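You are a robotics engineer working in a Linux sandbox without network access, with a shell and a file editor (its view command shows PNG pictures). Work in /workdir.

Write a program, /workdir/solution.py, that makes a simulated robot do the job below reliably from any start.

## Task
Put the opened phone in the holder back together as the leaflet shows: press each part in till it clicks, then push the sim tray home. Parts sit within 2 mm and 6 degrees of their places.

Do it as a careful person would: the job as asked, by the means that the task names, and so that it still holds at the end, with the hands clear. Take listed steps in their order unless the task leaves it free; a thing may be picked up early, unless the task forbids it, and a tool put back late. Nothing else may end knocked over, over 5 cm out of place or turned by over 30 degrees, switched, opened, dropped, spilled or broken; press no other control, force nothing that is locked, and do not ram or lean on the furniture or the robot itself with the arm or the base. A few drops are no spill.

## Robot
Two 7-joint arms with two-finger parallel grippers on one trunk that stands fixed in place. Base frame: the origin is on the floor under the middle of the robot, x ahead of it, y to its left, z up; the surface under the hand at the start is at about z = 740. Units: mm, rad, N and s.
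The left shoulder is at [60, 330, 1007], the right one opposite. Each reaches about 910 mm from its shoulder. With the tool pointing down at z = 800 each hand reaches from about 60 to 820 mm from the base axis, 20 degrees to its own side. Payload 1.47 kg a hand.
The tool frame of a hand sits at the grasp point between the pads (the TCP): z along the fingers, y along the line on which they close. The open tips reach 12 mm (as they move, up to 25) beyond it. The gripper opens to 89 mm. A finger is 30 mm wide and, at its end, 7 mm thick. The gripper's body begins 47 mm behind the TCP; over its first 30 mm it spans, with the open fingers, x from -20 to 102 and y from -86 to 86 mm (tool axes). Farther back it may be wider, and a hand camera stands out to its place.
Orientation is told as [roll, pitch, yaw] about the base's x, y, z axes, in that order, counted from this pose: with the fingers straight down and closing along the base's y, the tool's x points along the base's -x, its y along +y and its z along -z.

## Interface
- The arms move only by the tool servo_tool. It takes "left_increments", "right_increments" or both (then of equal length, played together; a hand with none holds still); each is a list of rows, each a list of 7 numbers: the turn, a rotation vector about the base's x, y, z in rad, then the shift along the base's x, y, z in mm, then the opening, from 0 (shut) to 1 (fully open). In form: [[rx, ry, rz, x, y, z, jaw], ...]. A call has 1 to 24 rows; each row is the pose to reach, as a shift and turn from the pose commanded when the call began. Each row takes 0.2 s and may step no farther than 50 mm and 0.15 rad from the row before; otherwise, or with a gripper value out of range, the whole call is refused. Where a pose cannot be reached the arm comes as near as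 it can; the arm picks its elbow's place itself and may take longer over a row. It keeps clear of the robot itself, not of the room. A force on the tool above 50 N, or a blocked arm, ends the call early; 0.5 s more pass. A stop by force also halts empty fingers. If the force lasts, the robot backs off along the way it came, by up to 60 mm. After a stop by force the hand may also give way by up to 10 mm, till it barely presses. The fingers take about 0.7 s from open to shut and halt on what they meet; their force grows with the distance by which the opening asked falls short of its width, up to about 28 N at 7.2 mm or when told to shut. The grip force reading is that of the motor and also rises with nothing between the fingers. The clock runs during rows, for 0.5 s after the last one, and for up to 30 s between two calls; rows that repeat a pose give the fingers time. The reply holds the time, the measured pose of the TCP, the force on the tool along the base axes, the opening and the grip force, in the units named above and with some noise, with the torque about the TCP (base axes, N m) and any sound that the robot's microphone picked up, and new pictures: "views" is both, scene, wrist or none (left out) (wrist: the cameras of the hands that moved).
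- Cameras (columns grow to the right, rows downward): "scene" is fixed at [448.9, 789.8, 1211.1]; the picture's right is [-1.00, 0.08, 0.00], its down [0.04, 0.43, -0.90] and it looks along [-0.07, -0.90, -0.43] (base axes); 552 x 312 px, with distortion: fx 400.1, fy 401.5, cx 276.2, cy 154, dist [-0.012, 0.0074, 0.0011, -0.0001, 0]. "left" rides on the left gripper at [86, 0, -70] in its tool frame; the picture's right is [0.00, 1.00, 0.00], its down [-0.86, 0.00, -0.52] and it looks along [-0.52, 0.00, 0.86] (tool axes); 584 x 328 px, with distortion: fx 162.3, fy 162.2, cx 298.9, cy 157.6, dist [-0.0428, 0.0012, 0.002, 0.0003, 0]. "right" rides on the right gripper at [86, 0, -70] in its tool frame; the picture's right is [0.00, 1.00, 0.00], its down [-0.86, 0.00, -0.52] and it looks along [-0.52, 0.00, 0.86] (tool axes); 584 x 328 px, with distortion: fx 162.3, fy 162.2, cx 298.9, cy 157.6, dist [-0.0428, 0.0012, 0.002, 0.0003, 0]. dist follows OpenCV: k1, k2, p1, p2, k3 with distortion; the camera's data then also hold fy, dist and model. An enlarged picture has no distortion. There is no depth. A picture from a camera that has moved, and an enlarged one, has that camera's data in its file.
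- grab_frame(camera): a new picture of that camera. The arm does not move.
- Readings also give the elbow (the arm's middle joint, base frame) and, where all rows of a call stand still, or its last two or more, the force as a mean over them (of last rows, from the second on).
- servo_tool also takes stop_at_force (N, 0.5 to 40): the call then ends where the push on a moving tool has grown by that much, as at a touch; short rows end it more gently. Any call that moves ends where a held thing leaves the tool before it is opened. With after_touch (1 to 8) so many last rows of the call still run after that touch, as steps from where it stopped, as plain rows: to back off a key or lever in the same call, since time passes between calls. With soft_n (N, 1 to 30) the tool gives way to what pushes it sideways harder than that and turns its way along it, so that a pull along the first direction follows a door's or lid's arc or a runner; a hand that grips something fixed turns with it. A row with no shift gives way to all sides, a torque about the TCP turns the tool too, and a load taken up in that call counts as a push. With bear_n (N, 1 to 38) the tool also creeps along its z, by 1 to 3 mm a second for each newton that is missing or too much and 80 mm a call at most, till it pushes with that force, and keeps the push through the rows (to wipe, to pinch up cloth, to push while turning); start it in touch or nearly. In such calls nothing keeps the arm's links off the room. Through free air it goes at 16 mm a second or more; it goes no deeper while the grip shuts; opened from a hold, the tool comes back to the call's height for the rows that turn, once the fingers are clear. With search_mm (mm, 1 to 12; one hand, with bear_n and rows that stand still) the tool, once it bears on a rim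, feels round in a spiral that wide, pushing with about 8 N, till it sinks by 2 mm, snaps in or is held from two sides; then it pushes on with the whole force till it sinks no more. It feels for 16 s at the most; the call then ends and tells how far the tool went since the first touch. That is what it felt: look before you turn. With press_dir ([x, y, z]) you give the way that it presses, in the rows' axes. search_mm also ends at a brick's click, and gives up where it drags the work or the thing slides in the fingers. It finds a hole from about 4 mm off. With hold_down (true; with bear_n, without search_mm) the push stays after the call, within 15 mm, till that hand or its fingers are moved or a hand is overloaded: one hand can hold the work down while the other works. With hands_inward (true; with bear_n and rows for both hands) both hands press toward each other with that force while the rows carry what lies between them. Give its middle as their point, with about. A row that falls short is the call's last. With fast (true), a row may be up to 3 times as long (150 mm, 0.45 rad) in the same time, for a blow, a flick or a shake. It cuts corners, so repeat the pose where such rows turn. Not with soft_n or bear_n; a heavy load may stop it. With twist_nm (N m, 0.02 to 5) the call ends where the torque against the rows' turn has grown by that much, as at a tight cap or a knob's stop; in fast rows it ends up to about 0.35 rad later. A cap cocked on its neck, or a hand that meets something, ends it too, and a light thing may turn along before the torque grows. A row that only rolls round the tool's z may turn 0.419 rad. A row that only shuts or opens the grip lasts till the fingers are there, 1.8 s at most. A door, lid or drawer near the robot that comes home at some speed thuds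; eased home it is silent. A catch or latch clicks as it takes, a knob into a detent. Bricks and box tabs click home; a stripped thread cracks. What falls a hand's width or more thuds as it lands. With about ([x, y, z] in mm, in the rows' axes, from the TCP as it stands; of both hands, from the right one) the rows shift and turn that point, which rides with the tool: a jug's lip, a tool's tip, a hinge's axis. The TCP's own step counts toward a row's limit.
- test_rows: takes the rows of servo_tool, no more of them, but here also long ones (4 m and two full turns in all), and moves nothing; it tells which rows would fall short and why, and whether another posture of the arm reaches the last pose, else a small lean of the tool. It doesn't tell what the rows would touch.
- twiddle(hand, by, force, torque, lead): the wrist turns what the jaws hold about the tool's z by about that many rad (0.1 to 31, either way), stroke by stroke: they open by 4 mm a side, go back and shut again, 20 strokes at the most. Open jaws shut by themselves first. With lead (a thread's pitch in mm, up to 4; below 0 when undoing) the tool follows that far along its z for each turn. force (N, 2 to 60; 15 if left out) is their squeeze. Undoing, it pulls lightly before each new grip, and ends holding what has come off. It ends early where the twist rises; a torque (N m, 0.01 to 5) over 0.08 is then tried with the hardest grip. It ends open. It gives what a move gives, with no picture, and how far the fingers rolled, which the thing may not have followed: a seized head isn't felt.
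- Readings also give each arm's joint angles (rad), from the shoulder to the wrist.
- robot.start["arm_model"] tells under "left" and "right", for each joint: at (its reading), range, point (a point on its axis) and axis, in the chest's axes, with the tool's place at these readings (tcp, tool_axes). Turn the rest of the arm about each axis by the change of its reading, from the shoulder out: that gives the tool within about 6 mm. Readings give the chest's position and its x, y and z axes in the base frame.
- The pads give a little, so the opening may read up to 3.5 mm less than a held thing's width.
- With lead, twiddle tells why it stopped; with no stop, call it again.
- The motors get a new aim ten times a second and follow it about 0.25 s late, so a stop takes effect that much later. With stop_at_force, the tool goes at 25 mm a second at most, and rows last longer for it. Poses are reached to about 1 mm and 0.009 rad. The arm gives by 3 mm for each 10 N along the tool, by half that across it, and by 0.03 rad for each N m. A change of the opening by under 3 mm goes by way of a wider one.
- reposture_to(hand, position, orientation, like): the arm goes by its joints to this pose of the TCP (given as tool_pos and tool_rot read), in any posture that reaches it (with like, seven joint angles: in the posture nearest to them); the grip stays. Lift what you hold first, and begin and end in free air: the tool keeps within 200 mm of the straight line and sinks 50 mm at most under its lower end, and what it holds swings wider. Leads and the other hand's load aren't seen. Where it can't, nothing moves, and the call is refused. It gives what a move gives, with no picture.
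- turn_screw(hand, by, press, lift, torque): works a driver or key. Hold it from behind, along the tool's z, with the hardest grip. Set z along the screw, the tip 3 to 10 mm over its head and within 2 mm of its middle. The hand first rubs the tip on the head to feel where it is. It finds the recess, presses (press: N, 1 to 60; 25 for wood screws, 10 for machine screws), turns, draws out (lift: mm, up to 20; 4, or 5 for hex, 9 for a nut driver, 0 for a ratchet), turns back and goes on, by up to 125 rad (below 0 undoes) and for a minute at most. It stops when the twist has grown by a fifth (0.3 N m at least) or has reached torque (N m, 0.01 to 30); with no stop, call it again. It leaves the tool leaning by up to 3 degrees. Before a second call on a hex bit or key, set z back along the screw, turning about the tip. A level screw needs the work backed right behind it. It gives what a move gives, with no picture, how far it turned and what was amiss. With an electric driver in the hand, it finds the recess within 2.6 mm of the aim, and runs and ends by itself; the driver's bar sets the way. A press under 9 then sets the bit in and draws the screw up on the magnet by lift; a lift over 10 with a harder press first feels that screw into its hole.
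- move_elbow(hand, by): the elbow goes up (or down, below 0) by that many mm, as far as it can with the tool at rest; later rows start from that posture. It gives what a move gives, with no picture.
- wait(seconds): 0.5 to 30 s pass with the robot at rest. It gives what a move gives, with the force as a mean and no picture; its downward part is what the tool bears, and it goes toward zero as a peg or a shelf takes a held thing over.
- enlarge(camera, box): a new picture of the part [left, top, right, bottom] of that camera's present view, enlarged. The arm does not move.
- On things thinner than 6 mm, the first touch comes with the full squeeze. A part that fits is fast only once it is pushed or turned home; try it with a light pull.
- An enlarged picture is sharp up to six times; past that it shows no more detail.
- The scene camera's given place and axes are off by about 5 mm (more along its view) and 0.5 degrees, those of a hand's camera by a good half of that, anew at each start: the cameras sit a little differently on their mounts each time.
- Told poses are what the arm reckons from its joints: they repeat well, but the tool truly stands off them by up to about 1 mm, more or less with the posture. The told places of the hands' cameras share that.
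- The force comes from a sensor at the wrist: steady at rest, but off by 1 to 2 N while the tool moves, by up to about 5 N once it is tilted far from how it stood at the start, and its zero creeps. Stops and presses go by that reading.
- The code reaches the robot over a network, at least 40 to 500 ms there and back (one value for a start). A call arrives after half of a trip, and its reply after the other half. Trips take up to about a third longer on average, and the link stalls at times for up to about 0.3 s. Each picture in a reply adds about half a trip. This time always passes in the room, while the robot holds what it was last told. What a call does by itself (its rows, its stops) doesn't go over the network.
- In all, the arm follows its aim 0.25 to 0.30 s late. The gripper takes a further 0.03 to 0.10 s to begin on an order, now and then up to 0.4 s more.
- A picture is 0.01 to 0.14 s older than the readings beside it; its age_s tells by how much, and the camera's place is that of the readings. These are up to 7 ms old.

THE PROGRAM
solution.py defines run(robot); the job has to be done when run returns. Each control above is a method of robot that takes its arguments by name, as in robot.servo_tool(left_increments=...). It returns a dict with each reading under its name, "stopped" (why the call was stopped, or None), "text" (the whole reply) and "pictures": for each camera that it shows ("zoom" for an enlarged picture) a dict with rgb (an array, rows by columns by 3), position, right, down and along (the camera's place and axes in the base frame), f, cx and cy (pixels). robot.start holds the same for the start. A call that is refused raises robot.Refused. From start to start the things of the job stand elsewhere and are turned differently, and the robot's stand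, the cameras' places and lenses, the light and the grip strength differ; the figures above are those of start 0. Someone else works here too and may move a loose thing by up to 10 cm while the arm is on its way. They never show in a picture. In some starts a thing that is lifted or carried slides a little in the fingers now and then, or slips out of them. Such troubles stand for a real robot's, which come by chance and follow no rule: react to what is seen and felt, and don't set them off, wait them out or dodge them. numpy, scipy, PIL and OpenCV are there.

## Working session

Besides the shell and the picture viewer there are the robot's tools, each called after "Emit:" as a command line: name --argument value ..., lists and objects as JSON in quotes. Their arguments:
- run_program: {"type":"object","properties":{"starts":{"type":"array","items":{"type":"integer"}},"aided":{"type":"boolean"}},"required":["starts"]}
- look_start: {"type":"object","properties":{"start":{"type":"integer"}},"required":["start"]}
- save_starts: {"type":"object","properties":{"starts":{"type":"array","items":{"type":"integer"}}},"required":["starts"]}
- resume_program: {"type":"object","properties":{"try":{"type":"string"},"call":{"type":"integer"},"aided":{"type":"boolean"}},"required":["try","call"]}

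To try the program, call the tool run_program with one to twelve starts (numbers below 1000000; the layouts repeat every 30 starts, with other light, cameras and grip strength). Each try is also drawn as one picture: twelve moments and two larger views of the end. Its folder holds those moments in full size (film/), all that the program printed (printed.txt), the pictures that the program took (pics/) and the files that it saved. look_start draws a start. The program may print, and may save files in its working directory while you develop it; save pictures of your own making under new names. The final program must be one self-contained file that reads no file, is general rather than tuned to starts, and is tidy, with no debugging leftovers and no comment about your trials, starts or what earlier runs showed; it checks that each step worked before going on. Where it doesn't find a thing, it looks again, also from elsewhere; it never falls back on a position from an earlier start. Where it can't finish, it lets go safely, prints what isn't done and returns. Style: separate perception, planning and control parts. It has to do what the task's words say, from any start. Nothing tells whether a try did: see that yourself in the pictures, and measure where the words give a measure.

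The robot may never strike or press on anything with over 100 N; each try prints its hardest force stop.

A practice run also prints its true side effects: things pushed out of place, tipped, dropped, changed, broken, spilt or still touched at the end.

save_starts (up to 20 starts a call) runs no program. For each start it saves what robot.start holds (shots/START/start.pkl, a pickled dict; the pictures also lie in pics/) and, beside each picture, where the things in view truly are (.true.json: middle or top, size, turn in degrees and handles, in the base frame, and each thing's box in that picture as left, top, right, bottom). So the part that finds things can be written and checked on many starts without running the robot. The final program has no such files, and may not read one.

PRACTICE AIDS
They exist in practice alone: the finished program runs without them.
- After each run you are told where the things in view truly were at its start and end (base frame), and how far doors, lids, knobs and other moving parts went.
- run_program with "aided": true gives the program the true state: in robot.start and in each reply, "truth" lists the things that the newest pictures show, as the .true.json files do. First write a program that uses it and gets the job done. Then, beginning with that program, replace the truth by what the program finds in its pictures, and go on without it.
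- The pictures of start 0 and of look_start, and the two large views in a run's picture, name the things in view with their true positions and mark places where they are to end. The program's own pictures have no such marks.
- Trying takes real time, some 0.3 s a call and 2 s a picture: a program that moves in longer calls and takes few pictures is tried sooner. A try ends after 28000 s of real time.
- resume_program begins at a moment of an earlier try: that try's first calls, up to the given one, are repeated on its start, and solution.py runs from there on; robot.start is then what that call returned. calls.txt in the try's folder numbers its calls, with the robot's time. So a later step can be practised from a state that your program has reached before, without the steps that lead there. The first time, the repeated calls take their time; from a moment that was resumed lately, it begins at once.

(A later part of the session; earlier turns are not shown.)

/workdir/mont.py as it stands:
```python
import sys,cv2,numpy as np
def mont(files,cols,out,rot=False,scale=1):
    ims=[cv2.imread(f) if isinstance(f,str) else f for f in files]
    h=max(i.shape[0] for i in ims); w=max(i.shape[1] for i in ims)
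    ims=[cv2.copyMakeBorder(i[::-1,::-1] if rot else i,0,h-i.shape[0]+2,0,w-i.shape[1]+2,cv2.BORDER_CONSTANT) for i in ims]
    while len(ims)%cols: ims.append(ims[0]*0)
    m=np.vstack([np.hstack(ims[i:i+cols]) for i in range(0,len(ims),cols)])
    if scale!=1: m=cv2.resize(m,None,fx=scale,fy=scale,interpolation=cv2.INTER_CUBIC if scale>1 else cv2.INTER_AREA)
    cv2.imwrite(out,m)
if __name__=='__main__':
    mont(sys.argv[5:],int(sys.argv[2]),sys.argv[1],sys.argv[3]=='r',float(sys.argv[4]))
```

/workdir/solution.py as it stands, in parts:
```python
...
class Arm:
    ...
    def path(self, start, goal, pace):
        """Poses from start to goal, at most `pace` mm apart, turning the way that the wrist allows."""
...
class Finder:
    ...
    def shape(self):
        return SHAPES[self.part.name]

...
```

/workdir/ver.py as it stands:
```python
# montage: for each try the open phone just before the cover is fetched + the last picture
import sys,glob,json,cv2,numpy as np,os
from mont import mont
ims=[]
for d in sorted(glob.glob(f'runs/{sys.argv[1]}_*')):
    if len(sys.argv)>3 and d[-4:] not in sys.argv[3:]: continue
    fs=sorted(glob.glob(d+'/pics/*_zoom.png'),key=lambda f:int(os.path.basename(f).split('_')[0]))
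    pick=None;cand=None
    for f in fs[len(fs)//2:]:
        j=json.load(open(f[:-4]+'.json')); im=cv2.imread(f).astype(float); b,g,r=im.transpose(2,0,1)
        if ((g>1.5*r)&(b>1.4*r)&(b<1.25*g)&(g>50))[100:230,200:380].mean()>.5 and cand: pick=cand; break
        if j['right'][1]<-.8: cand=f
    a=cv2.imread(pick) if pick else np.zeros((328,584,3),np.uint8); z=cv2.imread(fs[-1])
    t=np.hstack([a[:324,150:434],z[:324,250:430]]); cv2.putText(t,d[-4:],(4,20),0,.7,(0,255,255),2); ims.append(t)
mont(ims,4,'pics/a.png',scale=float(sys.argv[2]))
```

Emit:
run_program --starts '[1048,1049,1050,1051,1052,1053,1054,1055,1056,1057,1058,1059]'

```text
start 1048: the program ran to its end; ended at 992 s after 540 calls; force stops 0; side effects: none; picture: runs/072_start1048/film.png
truly, at the start (base frame, mm): loaded sim tray middle [376.0, -313.0, 755.0], turned -115.0 degrees; green main board middle [538.0, 141.0, 755.0], turned -86.0 degrees; small gold camera middle [546.0, 16.0, 756.0], turned -86.0 degrees; blue charging board middle [418.0, 133.0, 756.0], turned -86.0 degrees; grey loudspeaker middle [423.0, 63.0, 756.0], turned -86.0 degrees; silver phone battery middle [507.0, -378.0, 756.0], turned -115.0 degrees; orange ribbon link middle [480.0, 117.0, 754.0], turned 4.0 degrees; black board shield middle [427.0, -341.0, 755.0], turned -115.0 degrees; teal back cover middle [404.0, -462.0, 759.0], turned -115.0 degrees; blue small parts mat middle [482.0, 82.0, 747.0], turned -86.0 degrees; opened teal phone middle [460.0, -150.0, 772.0], turned -90.0 degrees; blue large parts mat middle [426.0, -415.0, 750.0], turned -115.0 degrees; phone leaflet middle [731.0, -160.0, 873.0], turned -89.0 degrees
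truly, at the end (base frame, mm): loaded sim tray middle [507.0, -173.0, 771.0], turned -90.0 degrees; green main board middle [507.0, -160.0, 773.0], turned -91.0 degrees; large silver camera middle [526.0, -124.0, 773.0], turned -90.0 degrees; blue charging board middle [394.0, -145.0, 772.0], turned -90.0 degrees; grey loudspeaker middle [394.0, -173.0, 772.0], turned -90.0 degrees; orange ribbon link middle [446.0, -145.0, 774.0], turned -91.0 degrees; teal back cover middle [460.0, -150.0, 775.0], turned -90.0 degrees; blue large parts mat middle [426.0, -415.0, 750.0], turned -115.0 degrees; opened teal phone middle [460.0, -150.0, 772.0], turned -90.0 degrees; phone leaflet middle [731.0, -160.0, 873.0], turned -89.0 degrees; blue small parts mat middle [482.0, 82.0, 747.0], turned -86.0 degrees
The phone is back together.

start 1049: the program ran to its end; ended at 1083 s after 540 calls; force stops 0; side effects: none; picture: runs/072_start1049/film.png
truly, at the start (base frame, mm): loaded sim tray middle [506.0, -242.0, 755.0], turned -81.0 degrees; green main board middle [589.0, 268.0, 755.0], turned -63.0 degrees; large silver camera middle [621.0, 205.0, 757.0], turned -63.0 degrees; small gold camera middle [646.0, 156.0, 756.0], turned -63.0 degrees; black earpiece middle [593.0, 129.0, 756.0], turned -63.0 degrees; blue charging board middle [482.0, 213.0, 756.0], turned -63.0 degrees; grey loudspeaker middle [514.0, 151.0, 756.0], turned -63.0 degrees; silver phone battery middle [651.0, -223.0, 756.0], turned -81.0 degrees; orange ribbon link middle [545.0, 223.0, 754.0], turned 27.0 degrees; black board shield middle [564.0, -237.0, 755.0], turned -81.0 degrees; teal back cover middle [613.0, -351.0, 759.0], turned -81.0 degrees;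 blue small parts mat middle [561.0, 191.0, 747.0], turned -63.0 degrees; opened teal phone middle [610.0, -50.0, 772.0], turned -90.0 degrees; blue large parts mat middle [604.0, -299.0, 750.0], turned -81.0 degrees
truly, at the end (base frame, mm): green main board middle [658.0, -60.0, 773.0], turned -89.0 degrees; large silver camera middle [676.0, -24.0, 773.0], turned -90.0 degrees; blue charging board middle [545.0, -45.0, 772.0], turned -89.0 degrees; grey loudspeaker middle [545.0, -73.0, 772.0], turned -91.0 degrees; orange ribbon link middle [597.0, -45.0, 774.0], turned -90.0 degrees; teal back cover middle [610.0, -50.0, 775.0], turned -90.0 degrees; blue large parts mat middle [604.0, -299.0, 750.0], turned -81.0 degrees; blue small parts mat middle [561.0, 191.0, 747.0], turned -63.0 degrees; opened teal phone middle [610.0, -50.0, 772.0], turned -90.0 degrees
The phone is back together.

start 1050: the program ran to its end; ended at 1008 s after 553 calls; force stops 0; side effects: none; picture: runs/072_start1050/film.png
truly, at the start (base frame, mm): loaded sim tray middle [342.0, -291.0, 755.0], turned -69.0 degrees; green main board middle [481.0, 265.0, 755.0], turned -80.0 degrees; large silver camera middle [493.0, 196.0, 757.0], turned -80.0 degrees; small gold camera middle [503.0, 142.0, 756.0], turned -80.0 degrees; black earpiece middle [444.0, 131.0, 756.0], turned -80.0 degrees; round vibration motor middle [385.0, 121.0, 756.0], turned -80.0 degrees; blue charging board middle [363.0, 244.0, 756.0], turned -80.0 degrees; grey loudspeaker middle [375.0, 175.0, 756.0], turned -80.0 degrees; silver phone battery middle [480.0, -243.0, 756.0], turned -69.0 degrees; orange ribbon link middle [425.0, 235.0, 754.0], turned 10.0 degrees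; black board shield middle [398.0, -274.0, 755.0], turned -69.0 degrees; teal back cover middle [468.0, -376.0, 759.0], turned -69.0 degrees; opened teal phone middle [460.0, -50.0, 772.0], turned -90.0 degrees; blue small parts mat middle [431.0, 200.0, 747.0], turned -80.0 degrees; blue large parts mat middle [450.0, -327.0, 750.0], turned -69.0 degrees; phone leaflet middle [788.0, 53.0, 873.0], turned -99.0 degrees
truly, at the end (base frame, mm): green main board middle [507.0, -60.0, 773.0], turned -89.0 degrees; large silver camera middle [526.0, -24.0, 773.0], turned -90.0 degrees; blue charging board middle [394.0, -45.0, 772.0], turned -90.0 degrees; grey loudspeaker middle [394.0, -73.0, 772.0], turned -91.0 degrees; orange ribbon link middle [446.0, -45.0, 774.0], turned -89.0 degrees; teal back cover middle [460.0, -50.0, 775.0], turned -90.0 degrees; blue large parts mat middle [450.0, -327.0, 750.0], turned -69.0 degrees; blue small parts mat middle [432.0, 200.0, 747.0], turned -80.0 degrees; opened teal phone middle [460.0, -50.0, 772.0], turned -90.0 degrees
The phone is back together.

start 1051: the program ran to its end; ended at 1691 s after 806 calls; force stops 0; side effects: none; picture: runs/072_start1051/film.png
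truly, at the start (base frame, mm): loaded sim tray middle [466.0, -288.0, 755.0], turned -70.0 degrees; green main board middle [587.0, 188.0, 755.0], turned -86.0 degrees; large silver camera middle [592.0, 118.0, 757.0], turned -86.0 degrees; blue charging board middle [468.0, 180.0, 756.0], turned -86.0 degrees; grey loudspeaker middle [472.0, 110.0, 756.0], turned -86.0 degrees; silver phone battery middle [605.0, -242.0, 756.0], turned -70.0 degrees; orange ribbon link middle [529.0, 164.0, 754.0], turned 4.0 degrees; black board shield middle [522.0, -272.0, 755.0], turned -70.0 degrees; teal back cover middle [591.0, -375.0, 759.0], turned -70.0 degrees; blue small parts mat middle [531.0, 129.0, 747.0], turned -86.0 degrees; opened teal phone middle [610.0, -100.0, 772.0], turned -90.0 degrees; blue large parts mat middle [574.0, -326.0, 750.0], turned -70.0 degrees
truly, at the end (base frame, mm): loaded sim tray middle [466.0, -288.0, 755.0], turned -70.0 degrees; green main board middle [658.0, -110.0, 773.0], turned -89.0 degrees; large silver camera middle [676.0, -75.0, 773.0], turned -90.0 degrees; small gold camera middle [657.0, -75.0, 773.0], turned -90.0 degrees; black earpiece middle [681.0, -109.0, 772.0], turned -90.0 degrees; round vibration motor middle [489.0, 212.0, 746.0], turned 23.0 degrees; blue charging board middle [468.0, 180.0, 756.0], turned -86.0 degrees; grey loudspeaker middle [472.0, 110.0, 756.0], turned -86.0 degrees; silver phone battery middle [605.0, -242.0, 756.0], turned -70.0 degrees; orange ribbon link middle [529.0, 164.0, 754.0], turned 4.0 degrees; black board shield middle [522.0, -272.0, 755.0], turned -70.0 degrees; teal back cover middle [591.0, -375.0, 759.0], turned -70.0 degrees; blue large parts mat middle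 [574.0, -326.0, 750.0], turned -70.0 degrees; blue small parts mat middle [531.0, 129.0, 747.0], turned -86.0 degrees; opened teal phone middle [610.0, -100.0, 772.0], turned -90.0 degrees
Stopped at the vibration motor: it does not come to lie as it should. Not done: vibration motor, charging board, loudspeaker, battery, ribbon, shield, cover, sim tray.

start 1052: the program ran to its end; ended at 1032 s after 527 calls; force stops 0; side effects: none; picture: runs/072_start1052/film.png
truly, at the start (base frame, mm): loaded sim tray middle [445.0, -224.0, 755.0], turned -82.0 degrees; green main board middle [601.0, 228.0, 755.0], turned -85.0 degrees; large silver camera middle [607.0, 158.0, 757.0], turned -85.0 degrees; small gold camera middle [611.0, 103.0, 756.0], turned -85.0 degrees; black earpiece middle [551.0, 98.0, 756.0], turned -85.0 degrees; blue charging board middle [481.0, 218.0, 756.0], turned -85.0 degrees; grey loudspeaker middle [487.0, 148.0, 756.0], turned -85.0 degrees; silver phone battery middle [590.0, -209.0, 756.0], turned -82.0 degrees; orange ribbon link middle [543.0, 203.0, 754.0], turned 5.0 degrees; black board shield middle [503.0, -220.0, 755.0], turned -82.0 degrees; teal back cover middle [549.0, -335.0, 759.0], turned -82.0 degrees; blue large parts mat middle [542.0, -284.0, 750.0], turned -82.0 degrees; opened teal phone middle [610.0, -50.0, 772.0], turned -90.0 degrees; blue small parts mat middle [546.0, 168.0, 747.0], turned -85.0 degrees
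truly, at the end (base frame, mm): loaded sim tray middle [658.0, -73.0, 771.0], turned -90.0 degrees; green main board middle [658.0, -59.0, 773.0], turned -89.0 degrees; large silver camera middle [676.0, -24.0, 773.0], turned -90.0 degrees; small gold camera middle [657.0, -24.0, 773.0], turned -90.0 degrees; blue charging board middle [545.0, -45.0, 772.0], turned -89.0 degrees; grey loudspeaker middle [545.0, -73.0, 772.0], turned -90.0 degrees; orange ribbon link middle [597.0, -45.0, 774.0], turned -89.0 degrees; teal back cover middle [610.0, -49.0, 775.0], turned -90.0 degrees; blue large parts mat middle [542.0, -284.0, 750.0], turned -82.0 degrees; blue small parts mat middle [546.0, 168.0, 747.0], turned -85.0 degrees; opened teal phone middle [610.0, -49.0, 772.0], turned -90.0 degrees
The phone is back together.

start 1053: the program ran to its end; ended at 1117 s after 546 calls; force stops 0; side effects: none; picture: runs/072_start1053/film.png
truly, at the start (base frame, mm): loaded sim tray middle [363.0, -233.0, 755.0], turned -77.0 degrees; green main board middle [629.0, 203.0, 755.0], turned -106.0 degrees; large silver camera middle [610.0, 136.0, 757.0], turned -106.0 degrees; small gold camera middle [594.0, 83.0, 756.0], turned -106.0 degrees; black earpiece middle [536.0, 100.0, 756.0], turned -106.0 degrees; round vibration motor middle [479.0, 117.0, 756.0], turned -106.0 degrees; blue charging board middle [514.0, 237.0, 756.0], turned -106.0 degrees; grey loudspeaker middle [494.0, 170.0, 756.0], turned -106.0 degrees; silver phone battery middle [506.0, -204.0, 756.0], turned -77.0 degrees; orange ribbon link middle [566.0, 201.0, 754.0], turned -16.0 degrees; black board shield middle [421.0, -224.0, 755.0], turned -77.0 degrees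; teal back cover middle [477.0, -334.0, 759.0], turned -77.0 degrees; blue small parts mat middle [556.0, 167.0, 747.0], turned -106.0 degrees; opened teal phone middle [510.0, -50.0, 772.0], turned -90.0 degrees; blue large parts mat middle [465.0, -283.0, 750.0], turned -77.0 degrees
truly, at the end (base frame, mm): loaded sim tray middle [558.0, -73.0, 771.0], turned -90.0 degrees; green main board middle [558.0, -60.0, 773.0], turned -90.0 degrees; large silver camera middle [576.0, -24.0, 773.0], turned -88.0 degrees; small gold camera middle [557.0, -24.0, 773.0], turned -93.0 degrees; blue charging board middle [445.0, -45.0, 772.0], turned -90.0 degrees; grey loudspeaker middle [445.0, -73.0, 772.0], turned -89.0 degrees; orange ribbon link middle [497.0, -45.0, 774.0], turned -91.0 degrees; teal back cover middle [510.0, -50.0, 775.0], turned -90.0 degrees; blue large parts mat middle [465.0, -283.0, 750.0], turned -77.0 degrees; blue small parts mat middle [556.0, 167.0, 747.0], turned -106.0 degrees; opened teal phone middle [510.0, -50.0, 772.0], turned -90.0 degrees
The phone is back together.

start 1054: the program ran to its end; ended at 953 s after 560 calls; force stops 0; side effects: none; picture: runs/072_start1054/film.png
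truly, at the start (base frame, mm): loaded sim tray middle [528.0, -233.0, 755.0], turned -89.0 degrees; green main board middle [684.0, 164.0, 755.0], turned -90.0 degrees; large silver camera middle [684.0, 94.0, 757.0], turned -90.0 degrees; blue charging board middle [564.0, 163.0, 756.0], turned -90.0 degrees; grey loudspeaker middle [564.0, 93.0, 756.0], turned -90.0 degrees; silver phone battery middle [674.0, -234.0, 756.0], turned -89.0 degrees; orange ribbon link middle [624.0, 143.0, 754.0], turned 0.0 degrees; black board shield middle [586.0, -236.0, 755.0], turned -89.0 degrees; teal back cover middle [618.0, -355.0, 759.0], turned -89.0 degrees; blue small parts mat middle [624.0, 108.0, 747.0], turned -90.0 degrees; opened teal phone middle [560.0, -100.0, 772.0], turned -90.0 degrees
truly, at the end (base frame, mm): green main board middle [608.0, -110.0, 773.0], turned -90.0 degrees; large silver camera middle [626.0, -74.0, 773.0], turned -90.0 degrees; small gold camera middle [607.0, -74.0, 773.0], turned -89.0 degrees; blue charging board middle [495.0, -95.0, 772.0], turned -91.0 degrees; grey loudspeaker middle [495.0, -123.0, 772.0], turned -90.0 degrees; orange ribbon link middle [547.0, -95.0, 774.0], turned -90.0 degrees; teal back cover middle [560.0, -100.0, 775.0], turned -90.0 degrees; blue large parts mat middle [617.0, -303.0, 750.0], turned -89.0 degrees; opened teal phone middle [560.0, -100.0, 772.0], turned -90.0 degrees; blue small parts mat middle [624.0, 108.0, 747.0], turned -90.0 degrees; phone leaflet middle [886.0, -173.0, 873.0], turned -86.0 degrees
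The phone is back together.

start 1055: the program ran to its end; ended at 978 s after 546 calls; force stops 0; side effects: none; picture: runs/072_start1055/film.png
truly, at the start (base frame, mm): loaded sim tray middle [499.0, -191.0, 755.0], turned -111.0 degrees; green main board middle [683.0, 204.0, 755.0], turned -120.0 degrees; large silver camera middle [649.0, 143.0, 757.0], turned -120.0 degrees; small gold camera middle [621.0, 95.0, 756.0], turned -120.0 degrees; blue charging board middle [579.0, 263.0, 756.0], turned -120.0 degrees; grey loudspeaker middle [545.0, 203.0, 756.0], turned -120.0 degrees; silver phone battery middle [634.0, -246.0, 756.0], turned -111.0 degrees; orange ribbon link middle [621.0, 216.0, 754.0], turned -30.0 degrees; black board shield middle [552.0, -215.0, 755.0], turned -111.0 degrees; teal back cover middle [538.0, -338.0, 759.0], turned -111.0 degrees; opened teal phone middle [510.0, -50.0, 772.0], turned -90.0 degrees; blue small parts mat middle [604.0, 186.0, 747.0], turned -120.0 degrees; blue large parts mat middle [556.0, -289.0, 750.0], turned -111.0 degrees
truly, at the end (base frame, mm): loaded sim tray middle [558.0, -73.0, 771.0], turned -90.0 degrees; green main board middle [558.0, -60.0, 773.0], turned -89.0 degrees; large silver camera middle [576.0, -24.0, 773.0], turned -90.0 degrees; small gold camera middle [557.0, -24.0, 773.0], turned -88.0 degrees; blue charging board middle [445.0, -45.0, 772.0], turned -89.0 degrees; grey loudspeaker middle [445.0, -73.0, 772.0], turned -88.0 degrees; orange ribbon link middle [497.0, -45.0, 774.0], turned -91.0 degrees; teal back cover middle [510.0, -50.0, 775.0], turned -90.0 degrees; blue large parts mat middle [556.0, -289.0, 750.0], turned -111.0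 degrees; blue small parts mat middle [604.0, 186.0, 747.0], turned -120.0 degrees; opened teal phone middle [510.0, -50.0, 772.0], turned -90.0 degrees
The phone is back together.

start 1056: the program ran to its end; ended at 942 s after 524 calls; force stops 0; side effects: none; picture: runs/072_start1056/film.png
truly, at the start (base frame, mm): loaded sim tray middle [417.0, -297.0, 755.0], turned -58.0 degrees; green main board middle [640.0, 216.0, 755.0], turned -86.0 degrees; large silver camera middle [645.0, 146.0, 757.0], turned -86.0 degrees; small gold camera middle [650.0, 92.0, 756.0], turned -86.0 degrees; black earpiece middle [590.0, 87.0, 756.0], turned -86.0 degrees; blue charging board middle [520.0, 207.0, 756.0], turned -86.0 degrees; grey loudspeaker middle [526.0, 137.0, 756.0], turned -86.0 degrees; silver phone battery middle [543.0, -223.0, 756.0], turned -58.0 degrees; orange ribbon link middle [582.0, 192.0, 754.0], turned 4.0 degrees; black board shield middle [468.0, -270.0, 755.0], turned -58.0 degrees; teal back cover middle [557.0, -356.0, 759.0], turned -58.0 degrees; opened teal phone middle [510.0, -50.0, 772.0], turned -90.0 degrees; blue large parts mat middle [530.0, -312.0, 750.0], turned -58.0 degrees; blue small parts mat middle [584.0, 157.0, 747.0], turned -86.0 degrees
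truly, at the end (base frame, mm): loaded sim tray middle [558.0, -73.0, 771.0], turned -90.0 degrees; green main board middle [558.0, -59.0, 773.0], turned -89.0 degrees; large silver camera middle [576.0, -24.0, 773.0], turned -90.0 degrees; small gold camera middle [557.0, -24.0, 773.0], turned -91.0 degrees; blue charging board middle [445.0, -45.0, 772.0], turned -89.0 degrees; grey loudspeaker middle [445.0, -73.0, 772.0], turned -90.0 degrees; orange ribbon link middle [497.0, -45.0, 774.0], turned -90.0 degrees; teal back cover middle [510.0, -50.0, 775.0], turned -90.0 degrees; blue large parts mat middle [530.0, -312.0, 750.0], turned -58.0 degrees; blue small parts mat middle [584.0, 157.0, 747.0], turned -86.0 degrees; opened teal phone middle [510.0, -50.0, 772.0], turned -90.0 degrees
The phone is back together.

start 1057: the program ran to its end; ended at 1017 s after 565 calls; force stops 0; side effects: none; picture: runs/072_start1057/film.png
truly, at the start (base frame, mm): loaded sim tray middle [500.0, -275.0, 755.0], turned -94.0 degrees; green main board middle [638.0, 153.0, 755.0], turned -93.0 degrees; large silver camera middle [635.0, 83.0, 757.0], turned -93.0 degrees; small gold camera middle [632.0, 28.0, 756.0], turned -93.0 degrees; black earpiece middle [572.0, 31.0, 756.0], turned -93.0 degrees; blue charging board middle [519.0, 159.0, 756.0], turned -93.0 degrees; grey loudspeaker middle [515.0, 89.0, 756.0], turned -93.0 degrees; silver phone battery middle [645.0, -289.0, 756.0], turned -94.0 degrees; orange ribbon link middle [577.0, 136.0, 754.0], turned -3.0 degrees; black board shield middle [557.0, -283.0, 755.0], turned -94.0 degrees; teal back cover middle [579.0, -405.0, 759.0], turned -94.0 degrees; blue small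 parts mat middle [576.0, 101.0, 747.0], turned -93.0 degrees; opened teal phone middle [610.0, -100.0, 772.0], turned -90.0 degrees
truly, at the end (base frame, mm): green main board middle [657.0, -110.0, 773.0], turned -89.0 degrees; large silver camera middle [676.0, -74.0, 773.0], turned -88.0 degrees; small gold camera middle [656.0, -74.0, 773.0], turned -90.0 degrees; blue charging board middle [544.0, -95.0, 772.0], turned -90.0 degrees; grey loudspeaker middle [544.0, -123.0, 772.0], turned -90.0 degrees; orange ribbon link middle [597.0, -95.0, 774.0], turned -86.0 degrees; teal back cover middle [610.0, -100.0, 775.0], turned -90.0 degrees; blue large parts mat middle [582.0, -353.0, 750.0], turned -94.0 degrees; opened teal phone middle [610.0, -100.0, 772.0], turned -90.0 degrees; blue small parts mat middle [576.0, 101.0, 747.0], turned -93.0 degrees
The phone is back together.

start 1058: the program ran to its end; ended at 933 s after 546 calls; force stops 0; side effects: none; picture: runs/072_start1058/film.png
truly, at the start (base frame, mm): loaded sim tray middle [538.0, -231.0, 755.0], turned -99.0 degrees; green main board middle [634.0, 193.0, 755.0], turned -116.0 degrees; large silver camera middle [604.0, 130.0, 757.0], turned -116.0 degrees; small gold camera middle [580.0, 80.0, 756.0], turned -116.0 degrees; black earpiece middle [526.0, 106.0, 756.0], turned -116.0 degrees; round vibration motor middle [472.0, 132.0, 756.0], turned -116.0 degrees; blue charging board middle [526.0, 245.0, 756.0], turned -116.0 degrees; grey loudspeaker middle [496.0, 182.0, 756.0], turned -116.0 degrees; silver phone battery middle [681.0, -259.0, 756.0], turned -99.0 degrees; orange ribbon link middle [571.0, 201.0, 754.0], turned -26.0 degrees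; black board shield middle [594.0, -245.0, 755.0], turned -99.0 degrees; teal back cover middle [604.0, -368.0, 759.0], turned -99.0 degrees; blue small parts mat middle [556.0, 170.0, 747.0], turned -116.0 degrees; opened teal phone middle [560.0, -50.0, 772.0], turned -90.0 degrees
truly, at the end (base frame, mm): loaded sim tray middle [608.0, -73.0, 771.0], turned -90.0 degrees; green main board middle [608.0, -59.0, 773.0], turned -90.0 degrees; large silver camera middle [626.0, -24.0, 773.0], turned -90.0 degrees; small gold camera middle [607.0, -24.0, 773.0], turned -90.0 degrees; blue charging board middle [495.0, -45.0, 772.0], turned -90.0 degrees; grey loudspeaker middle [495.0, -73.0, 772.0], turned -90.0 degrees; orange ribbon link middle [547.0, -45.0, 774.0], turned -89.0 degrees; teal back cover middle [560.0, -49.0, 775.0], turned -90.0 degrees; blue large parts mat middle [613.0, -317.0, 750.0], turned -99.0 degrees; blue small parts mat middle [556.0, 170.0, 747.0], turned -116.0 degrees; opened teal phone middle [560.0, -49.0, 772.0], turned -90.0 degrees
The phone is back together.

start 1059: the program ran to its end; ended at 1003 s after 525 calls; force stops 0; side effects: none; picture: runs/072_start1059/film.png
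truly, at the start (base frame, mm): loaded sim tray middle [496.0, -307.0, 755.0], turned -74.0 degrees; green main board middle [642.0, 189.0, 755.0], turned -63.0 degrees; large silver camera middle [673.0, 127.0, 757.0], turned -63.0 degrees; small gold camera middle [698.0, 78.0, 756.0], turned -63.0 degrees; blue charging board middle [535.0, 135.0, 756.0], turned -63.0 degrees; grey loudspeaker middle [567.0, 72.0, 756.0], turned -63.0 degrees; silver phone battery middle [638.0, -271.0, 756.0], turned -74.0 degrees; orange ribbon link middle [597.0, 144.0, 754.0], turned 27.0 degrees; black board shield middle [553.0, -295.0, 755.0], turned -74.0 degrees; teal back cover middle [614.0, -402.0, 759.0], turned -74.0 degrees; blue small parts mat middle [613.0, 113.0, 747.0], turned -63.0 degrees; opened teal phone middle [560.0, -150.0, 772.0], turned -90.0 degrees
truly, at the end (base frame, mm): green main board middle [607.0, -160.0, 773.0], turned -90.0 degrees; large silver camera middle [626.0, -124.0, 773.0], turned -90.0 degrees; blue charging board middle [494.0, -145.0, 772.0], turned -90.0 degrees; grey loudspeaker middle [494.0, -173.0, 772.0], turned -90.0 degrees; silver phone battery middle [547.0, -150.0, 772.0], turned -90.0 degrees; orange ribbon link middle [546.0, -145.0, 774.0], turned -90.0 degrees; teal back cover middle [560.0, -150.0, 775.0], turned -90.0 degrees; blue large parts mat middle [600.0, -352.0, 750.0], turned -74.0 degrees; opened teal phone middle [560.0, -150.0, 772.0], turned -90.0 degrees; blue small parts mat middle [613.0, 113.0, 747.0], turned -63.0 degrees
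The phone is back together.
```

```bash
cd /workdir && cmp solution.py old/final_072.py && echo same && python ver.py 072 0.85 1048 1049 1050 1052 1053 1054 && cp pics/a.png pics/ver_a1.png && python ver.py 072 0.85 1055 1056 1057 1058 1059 && cp pics/a.png pics/ver_a2.png; ls runs/072_start1051 | head -20; tail -60 runs/072_start1051/printed.txt
```

```text
same
calls.txt
film
film.png
pics
printed.txt
solution.py
Stopped at the vibration motor: it does not come to lie as it should. Not done: vibration motor, charging board, loudspeaker, battery, ribbon, shield, cover, sim tray.
```

View /workdir/pics/ver_a1.png

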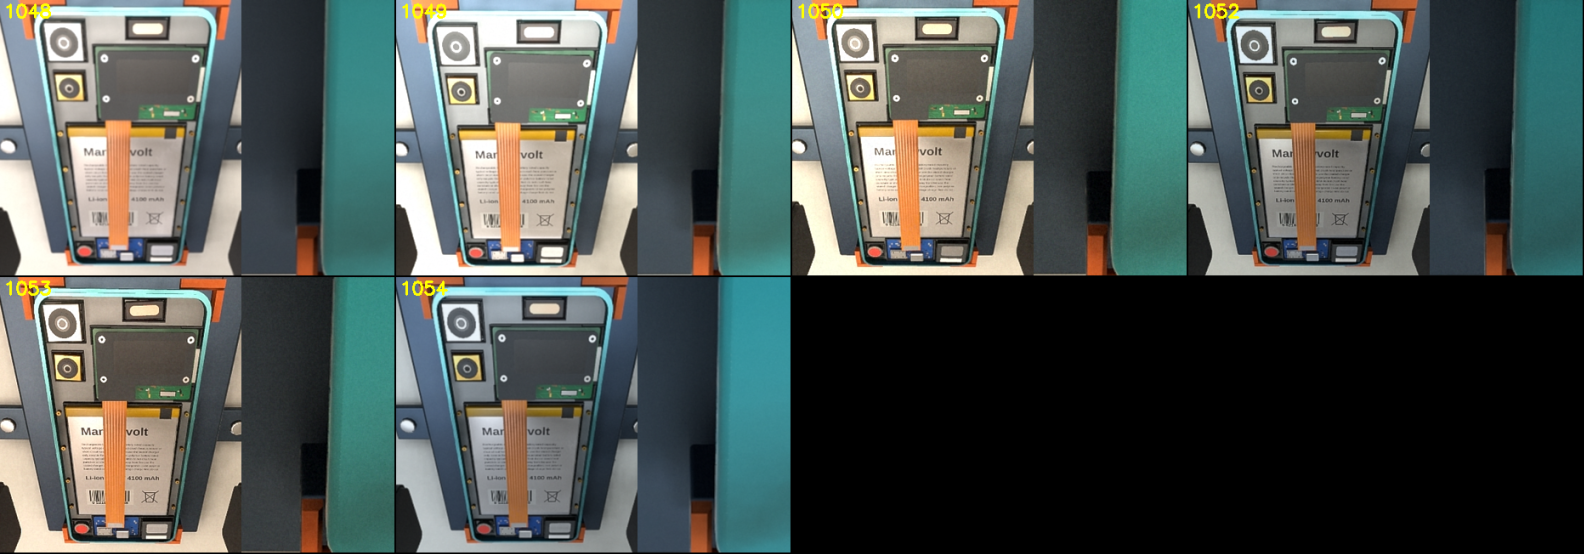

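View /workdir/pics/ver_a2.png

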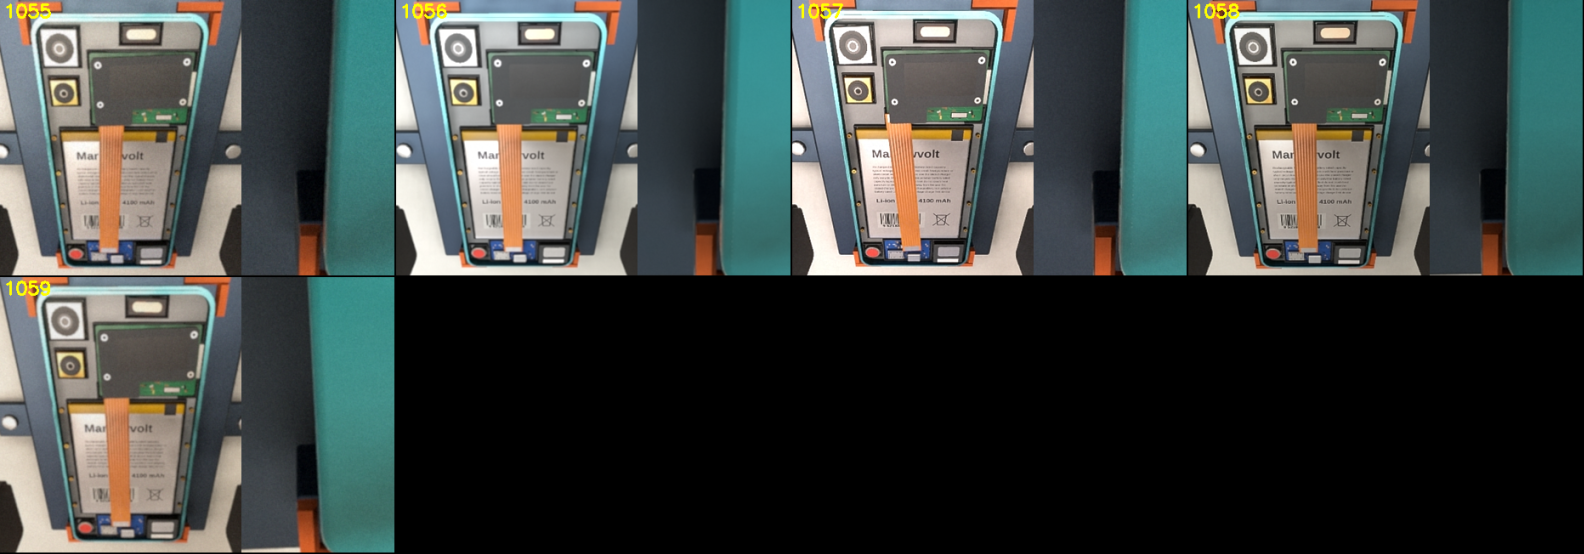

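View /workdir/runs/072_start1051/film.png

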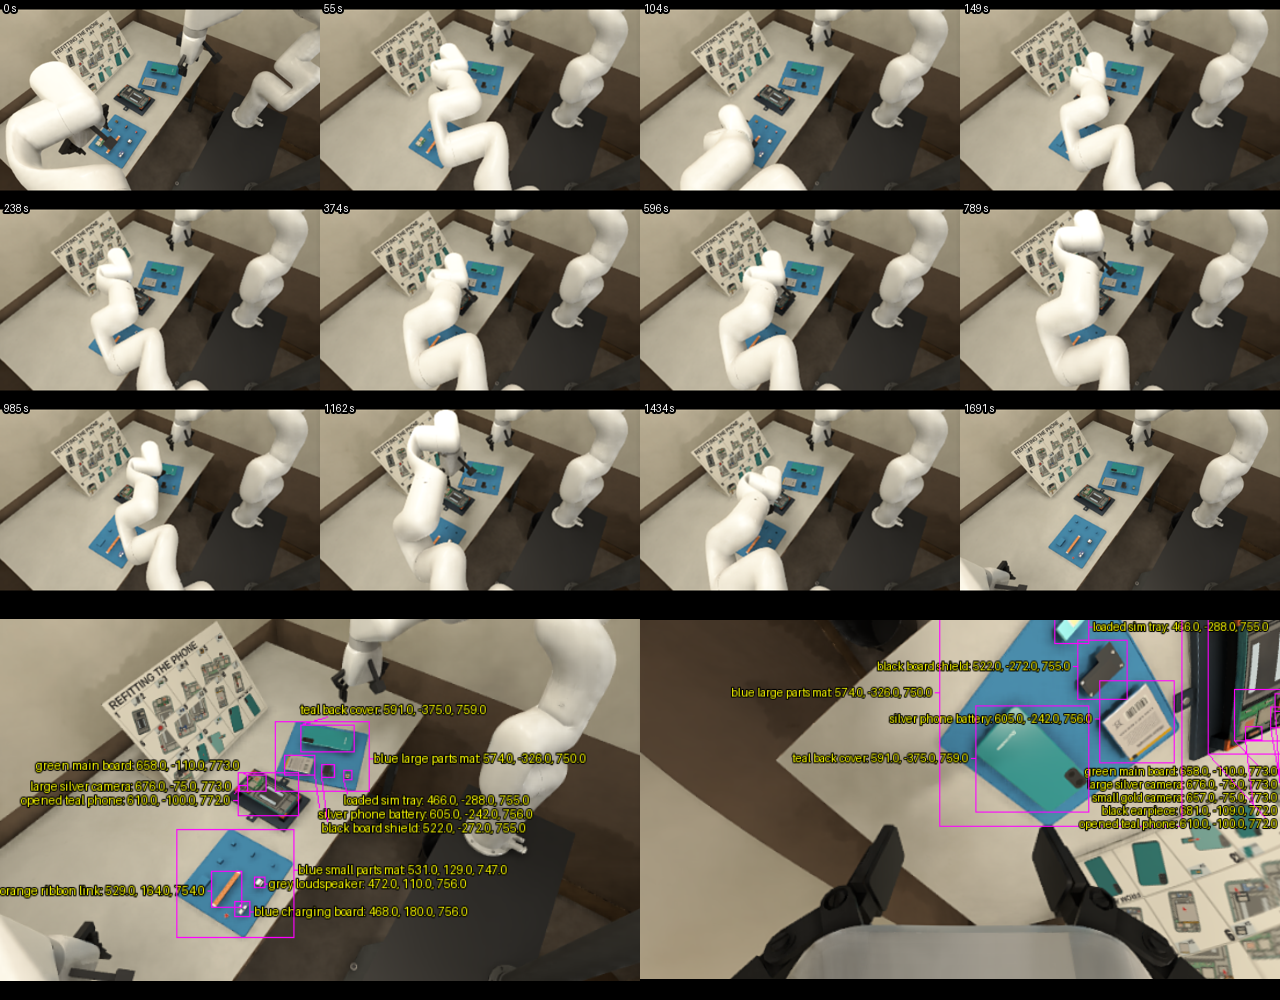

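```bash
cd /workdir && ls runs/072_start1051/pics | grep png | wc -l; ls runs/072_start1051/pics | grep png | tail -40; grep -n "come to lie" -B40 -A10 solution.py | head -150
```

```text
219
670_zoom.png
672_zoom.png
675_zoom.png
678_zoom.png
682_zoom.png
694_zoom.png
696_zoom.png
699_zoom.png
702_zoom.png
705_zoom.png
709_zoom.png
720_zoom.png
723_zoom.png
726_zoom.png
729_zoom.png
735_zoom.png
745_zoom.png
748_zoom.png
752_zoom.png
755_zoom.png
759_zoom.png
767_zoom.png
770_zoom.png
773_zoom.png
778_zoom.png
789_zoom.png
792_zoom.png
795_zoom.png
799_zoom.png
811_zoom.png
814_zoom.png
818_zoom.png
822_zoom.png
825_zoom.png
828_zoom.png
831_zoom.png
834_zoom.png
845_zoom.png
848_zoom.png
852_zoom.png
1677-            if self.progress.owed < max(owed, 1):
1678-                break
1679-            arm.feel([0, 0, -3 - 0.7 * force], force)
1680-        arm.move(arm.aim.raised(12), pace=6, rest=0)
1681-
1682-    def let_go(self, slipped=False):
1683-        """After a mishap, empty the hand where that does no harm."""
1684-        arm = self.arm
1685-        if self.held and arm.grips and not slipped:
1686-            with suppress(*MISHAPS):
1687-                self.lay_down()
1688-            if self.held and arm.grips:
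1689-                arm.feel([0, 0, self.table - arm.pose.origin[2]], 2, 4)
1690-        if self.held:
1691-            self.whereabouts, self.held = (arm.pose * self.held).levelled(), None
1692-        arm.move(arm.aim, opening=arm.gap + 5, rest=3)
1693-        arm.move(arm.aim.raised(2), rest=0)
1694-
1695-
1696-class Fitter(Handler):
1697-    """Brings one part after another home, whatever happens to it on the way."""
1698-
1699-    def fit(self, part):
1700-        self.part, self.whereabouts, self.beddings, self.pushes = part, None, 0, []
1701-        failures = losses = 0
1702-        self.progress.owed, self.progress.pops = int(part is not TRAY), 0
1703-        if part is COVER:  # it will hide the phone
1704-            self.face_seat()
1705-            self.refresh_phone(phone_with(self.progress.fitted))
1706-        for _ in range(ATTEMPTS):
1707-            try:
1708-                if self.advance(self.find(failures), failures):
1709-                    self.progress.fitted.append(part)
1710-                    return
1711-                failures = 0
1712-            except MISHAPS as trouble:
1713-                reason, failures, losses = trouble, failures + 1, losses + isinstance(trouble, Lost)
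1714-                if losses == 2 or isinstance(trouble, Jammed):
1715-                    raise
1716-                self.let_go(isinstance(trouble, Slipped))
1717:        raise Trouble(reason if failures else "it does not come to lie as it should")
1718-
1719-    def find(self, failures):
1720-        """The part's pose. A quick look serves where it lies on its pedestal or in its place; else it is hunted for."""
1721-        part, last, pose = self.part, self.whereabouts, None
1722-        if last is None or failures % 3 != 2 and lies_at(part, last, self.mat * part.rest, 3, 0.08):
1723-            pose = self.find_on_mat()
1724-            if pose:
1725-                self.overviews[PARTS.index(part)] = self.overlook()
1726-        elif failures % 3 != 2 and part is not TRAY and lies_at(part, last, self.seat, NEAR, 0.1):
1727-            pose = self.find_in_phone(last.yaw)
```

```bash
cd /workdir && cat > /tmp/sheet.py <<'E'
import cv2, glob, os, numpy as np, sys
fs = sorted(glob.glob('runs/072_start1051/pics/*.png'), key=lambda f:int(os.path.basename(f).split('_')[0]))
lo, hi = int(sys.argv[1]), int(sys.argv[2])
fs = fs[lo:hi]
W,H=200,150
ims=[]
for f in fs:
    im=cv2.imread(f); h,w=im.shape[:2]; s=min(W/w,H/h)
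    im=cv2.resize(im,(int(w*s),int(h*s)),interpolation=cv2.INTER_AREA)
    c=np.zeros((H,W,3),np.uint8); c[:im.shape[0],:im.shape[1]]=im
    cv2.putText(c,os.path.basename(f)[:-4],(2,12),0,0.42,(0,255,255),1); ims.append(c)
while len(ims)%9: ims.append(np.zeros((H,W,3),np.uint8))
cv2.imwrite(sys.argv[3],np.vstack([np.hstack(ims[i:i+9]) for i in range(0,len(ims),9)]))
E
python /tmp/sheet.py 27 90 pics/s1.png; python /tmp/sheet.py 156 219 pics/s2.png; grep -n "ATTEMPTS" solution.py; sed -n 1727,1860p solution.py
```

```text
1516:ATTEMPTS = 18
1706:        for _ in range(ATTEMPTS):
            pose = self.find_in_phone(last.yaw)
        elif not failures and abs(last.tilt - QUARTER) < 0.1:
            pose = self.confirm(self.shape, last)
        self.whereabouts = pose or self.hunt((last or self.mat * part.rest).origin)
        return self.whereabouts

    def advance(self, pose, failures):
        """Take the next step with the part at that pose, another one after each failure. Tells whether it is home."""
        part = self.part
        if part is not TRAY and lies_at(part, pose, self.seat, NEAR, 0.6):
            local, self.beddings = offset(part, pose, self.seat), self.beddings + 1
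            stubborn = self.beddings % 3 == 0 and not (lined_up(part, local, 1) and local.tilt < 0.05)
            if self.progress.owed <= 0 or fit_to_bed(part, local) and not stubborn:
                self.bed_in(pose, *((0.6, (5, 9, 15)) if self.beddings > 1 else (1.5, (5, 9))))
                return True
        rest = self.mat * part.rest
        if lies_at(part, pose, rest, 5, 0.08) and abs(pose.origin[2] - rest.origin[2]) < 3 and failures % 3 != 2:
            pose = rest * offset(part, pose, rest)
            if part is TRAY:
                return self.fit_tray(pose)
            plans = [(plan_grip(self.reach, part, pose, self.seat), self.seat)]
        else:
            plans = plan_pinches(self.reach, self.relief(), part, pose, rest if part is TRAY else self.seat)
        if not plans or failures % 5 == 4:
            self.dislodge(pose)
            return False
        grip, place = plans[3 * max(failures - 1, 0) % len(plans)]
        self.pick(pose, grip)
        self.deliver(grip, place)
        return False

    def dislodge(self, pose):
        """Push the part to where the fingers can get at it, in another way each time that it has stayed put."""
        futile = sum(np.linalg.norm(pose.origin - point) < 2.5 for point in self.pushes)
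        self.pushes.append(pose.origin)
        draw = plan_draw(self.reach, self.relief(), self.part, pose)
        shoves = plan_shoves(self.reach, self.relief(), self.part, pose)
        inside = np.all(abs(self.phone.read(pose.origin)) < (80, 38, 14))
        if draw and (futile % 3 == 0 or not shoves):
            self.drag(*draw)
        elif inside and futile < 2 and (self.part is RIBBON or not shoves):  # the ribbon is too thin to be shoved
            inward = (self.phone.origin - pose.origin) * [1, 1, 0]
            self.drag(pose.place(box_points(self.shape, 0)).max(0), 12 * inward / np.linalg.norm(inward))
        elif shoves:
            self.shove(*shoves[futile % len(shoves)])
        else:
            raise Trouble("the fingers cannot get at it")

    def deliver(self, grip, place):
        """Take the held part to its place in the phone, or the sim tray to its pedestal, or lay it down."""
        if place is None:
            self.lay_down()
        elif self.part is TRAY:
            self.go((place * grip.hand).raised(14))
            self.set_down(grip, place)
            self.whereabouts = None
        else:
            seat = self.phone.inverse() * place
            if self.part is MOTOR:  # after a longer fall it would roll away
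                self.carry_low((place * grip.hand).raised(14))
            self.approach((seat * grip.hand).raised(14))
            self.set_down(grip, self.phone * seat)
            self.whereabouts = self.phone * seat

    def draw_in(self, pose, tolerance):
        """Bring a part that lies near its place into it."""
        part = self.part
        for force in (4, 4, 5, 7, None):
            local = offset(part, pose, self.seat).levelled()
            self.whereabouts = at(*self.seat.origin, pose.yaw - local.yaw)
            if self.progress.owed <= 0 or lined_up(part, local, tolerance) or sits(part, local) and not force:
                return
            if not force or not fit_to_bed(part, local):
                raise Trouble("it does not slide into its place")
            spot = (self.seat * local).place(part.crown)
            shift = (self.seat.place(part.crown) - spot) * [1, 1, 0]
            if part is RIBBON and np.linalg.norm(shift) > 6:  # stop short, to see whether it has turned
                shift *= 1 - 4 / np.linalg.norm(shift)
            self.drag(spot, shift, swing=-local.yaw, force=force)
            pose = self.find_in_phone(self.whereabouts.yaw)
            if pose is None:
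                raise Trouble("it has gone astray")

    def bed_in(self, pose, tolerance, forces):
        """Bring the part into its place and press it till it clicks."""
        part = self.part
        self.draw_in(pose, tolerance)
        self.press(part, forces)
        self.refasten()
        if self.progress.owed > 0:
            raise Trouble("it does not click")
        if part in UNGUIDED:
            looks = (self.find_in_phone(self.whereabouts.yaw) for _ in range(3))
            if not any(pose and sits(part, offset(part, pose, self.seat)) for pose in looks):
                raise Jammed("it has clicked in askew")

    def refasten(self):
        """Press again what has been heard to spring out, beginning with the parts nearest to the one in work."""
        def distance(part):
            apart = abs(part.seat.read(self.part.seat.origin)[:2]) - SHAPES[part.name].half
            return np.linalg.norm(np.maximum(apart, 0))

        for part in sorted(reversed(self.progress.fitted), key=distance):
            if 0 < self.progress.owed <= self.progress.pops:
                self.press(part)

    # --- the sim tray

    def grip_tray(self, pose, grip):
        """Grip the tray flat and lift it. Gives how far off the camera is when it judges its distance by its size."""
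        pose = self.reach_for(pose, grip)
        view, seen = self.shut_flat(pose, grip)
        flat = view.slide(seen, pose.origin[2])
        bias = (flat.origin - seen.origin) @ self.arm.pose.axes
        self.lift(grip, self.arm.pose.inverse() * flat)
        return bias

    def feel_cover(self, grip):
        """The height of the phone's floor, by a touch on the cover with the tips that reach below the held tray."""
        arm = self.arm
        tips = [[x, 0, -tip_depth(grip.width)] for x in (-FINGER, FINGER)]
        hands = [self.phone * at(TRAY.seat.origin[0]) * grip.hand * at(pitch=lean) for lean in LEANS]
        hand = next(filter(self.reach.serves, hands), hands[0])
        hand = hand.raised(self.phone.origin[2] + COVER_TOP - hand.place(tips)[:, 2].min())
        self.go(hand.raised(9))
        arm.move(hand.raised(4), pace=4, stop_at_force=4)
        if not arm.feel([0, 0, -8]):
            raise Trouble("the fingers did not feel the cover")
        return arm.pose.place(tips)[:, 2].min() - COVER_TOP

    def slide_in(self, grip, bias):
        """Feed the held tray into its slot till the fingers are nearly at the phone. Gives its pose there."""
        def feed(distance, force):
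            arm.feel(distance * inward, force)
```

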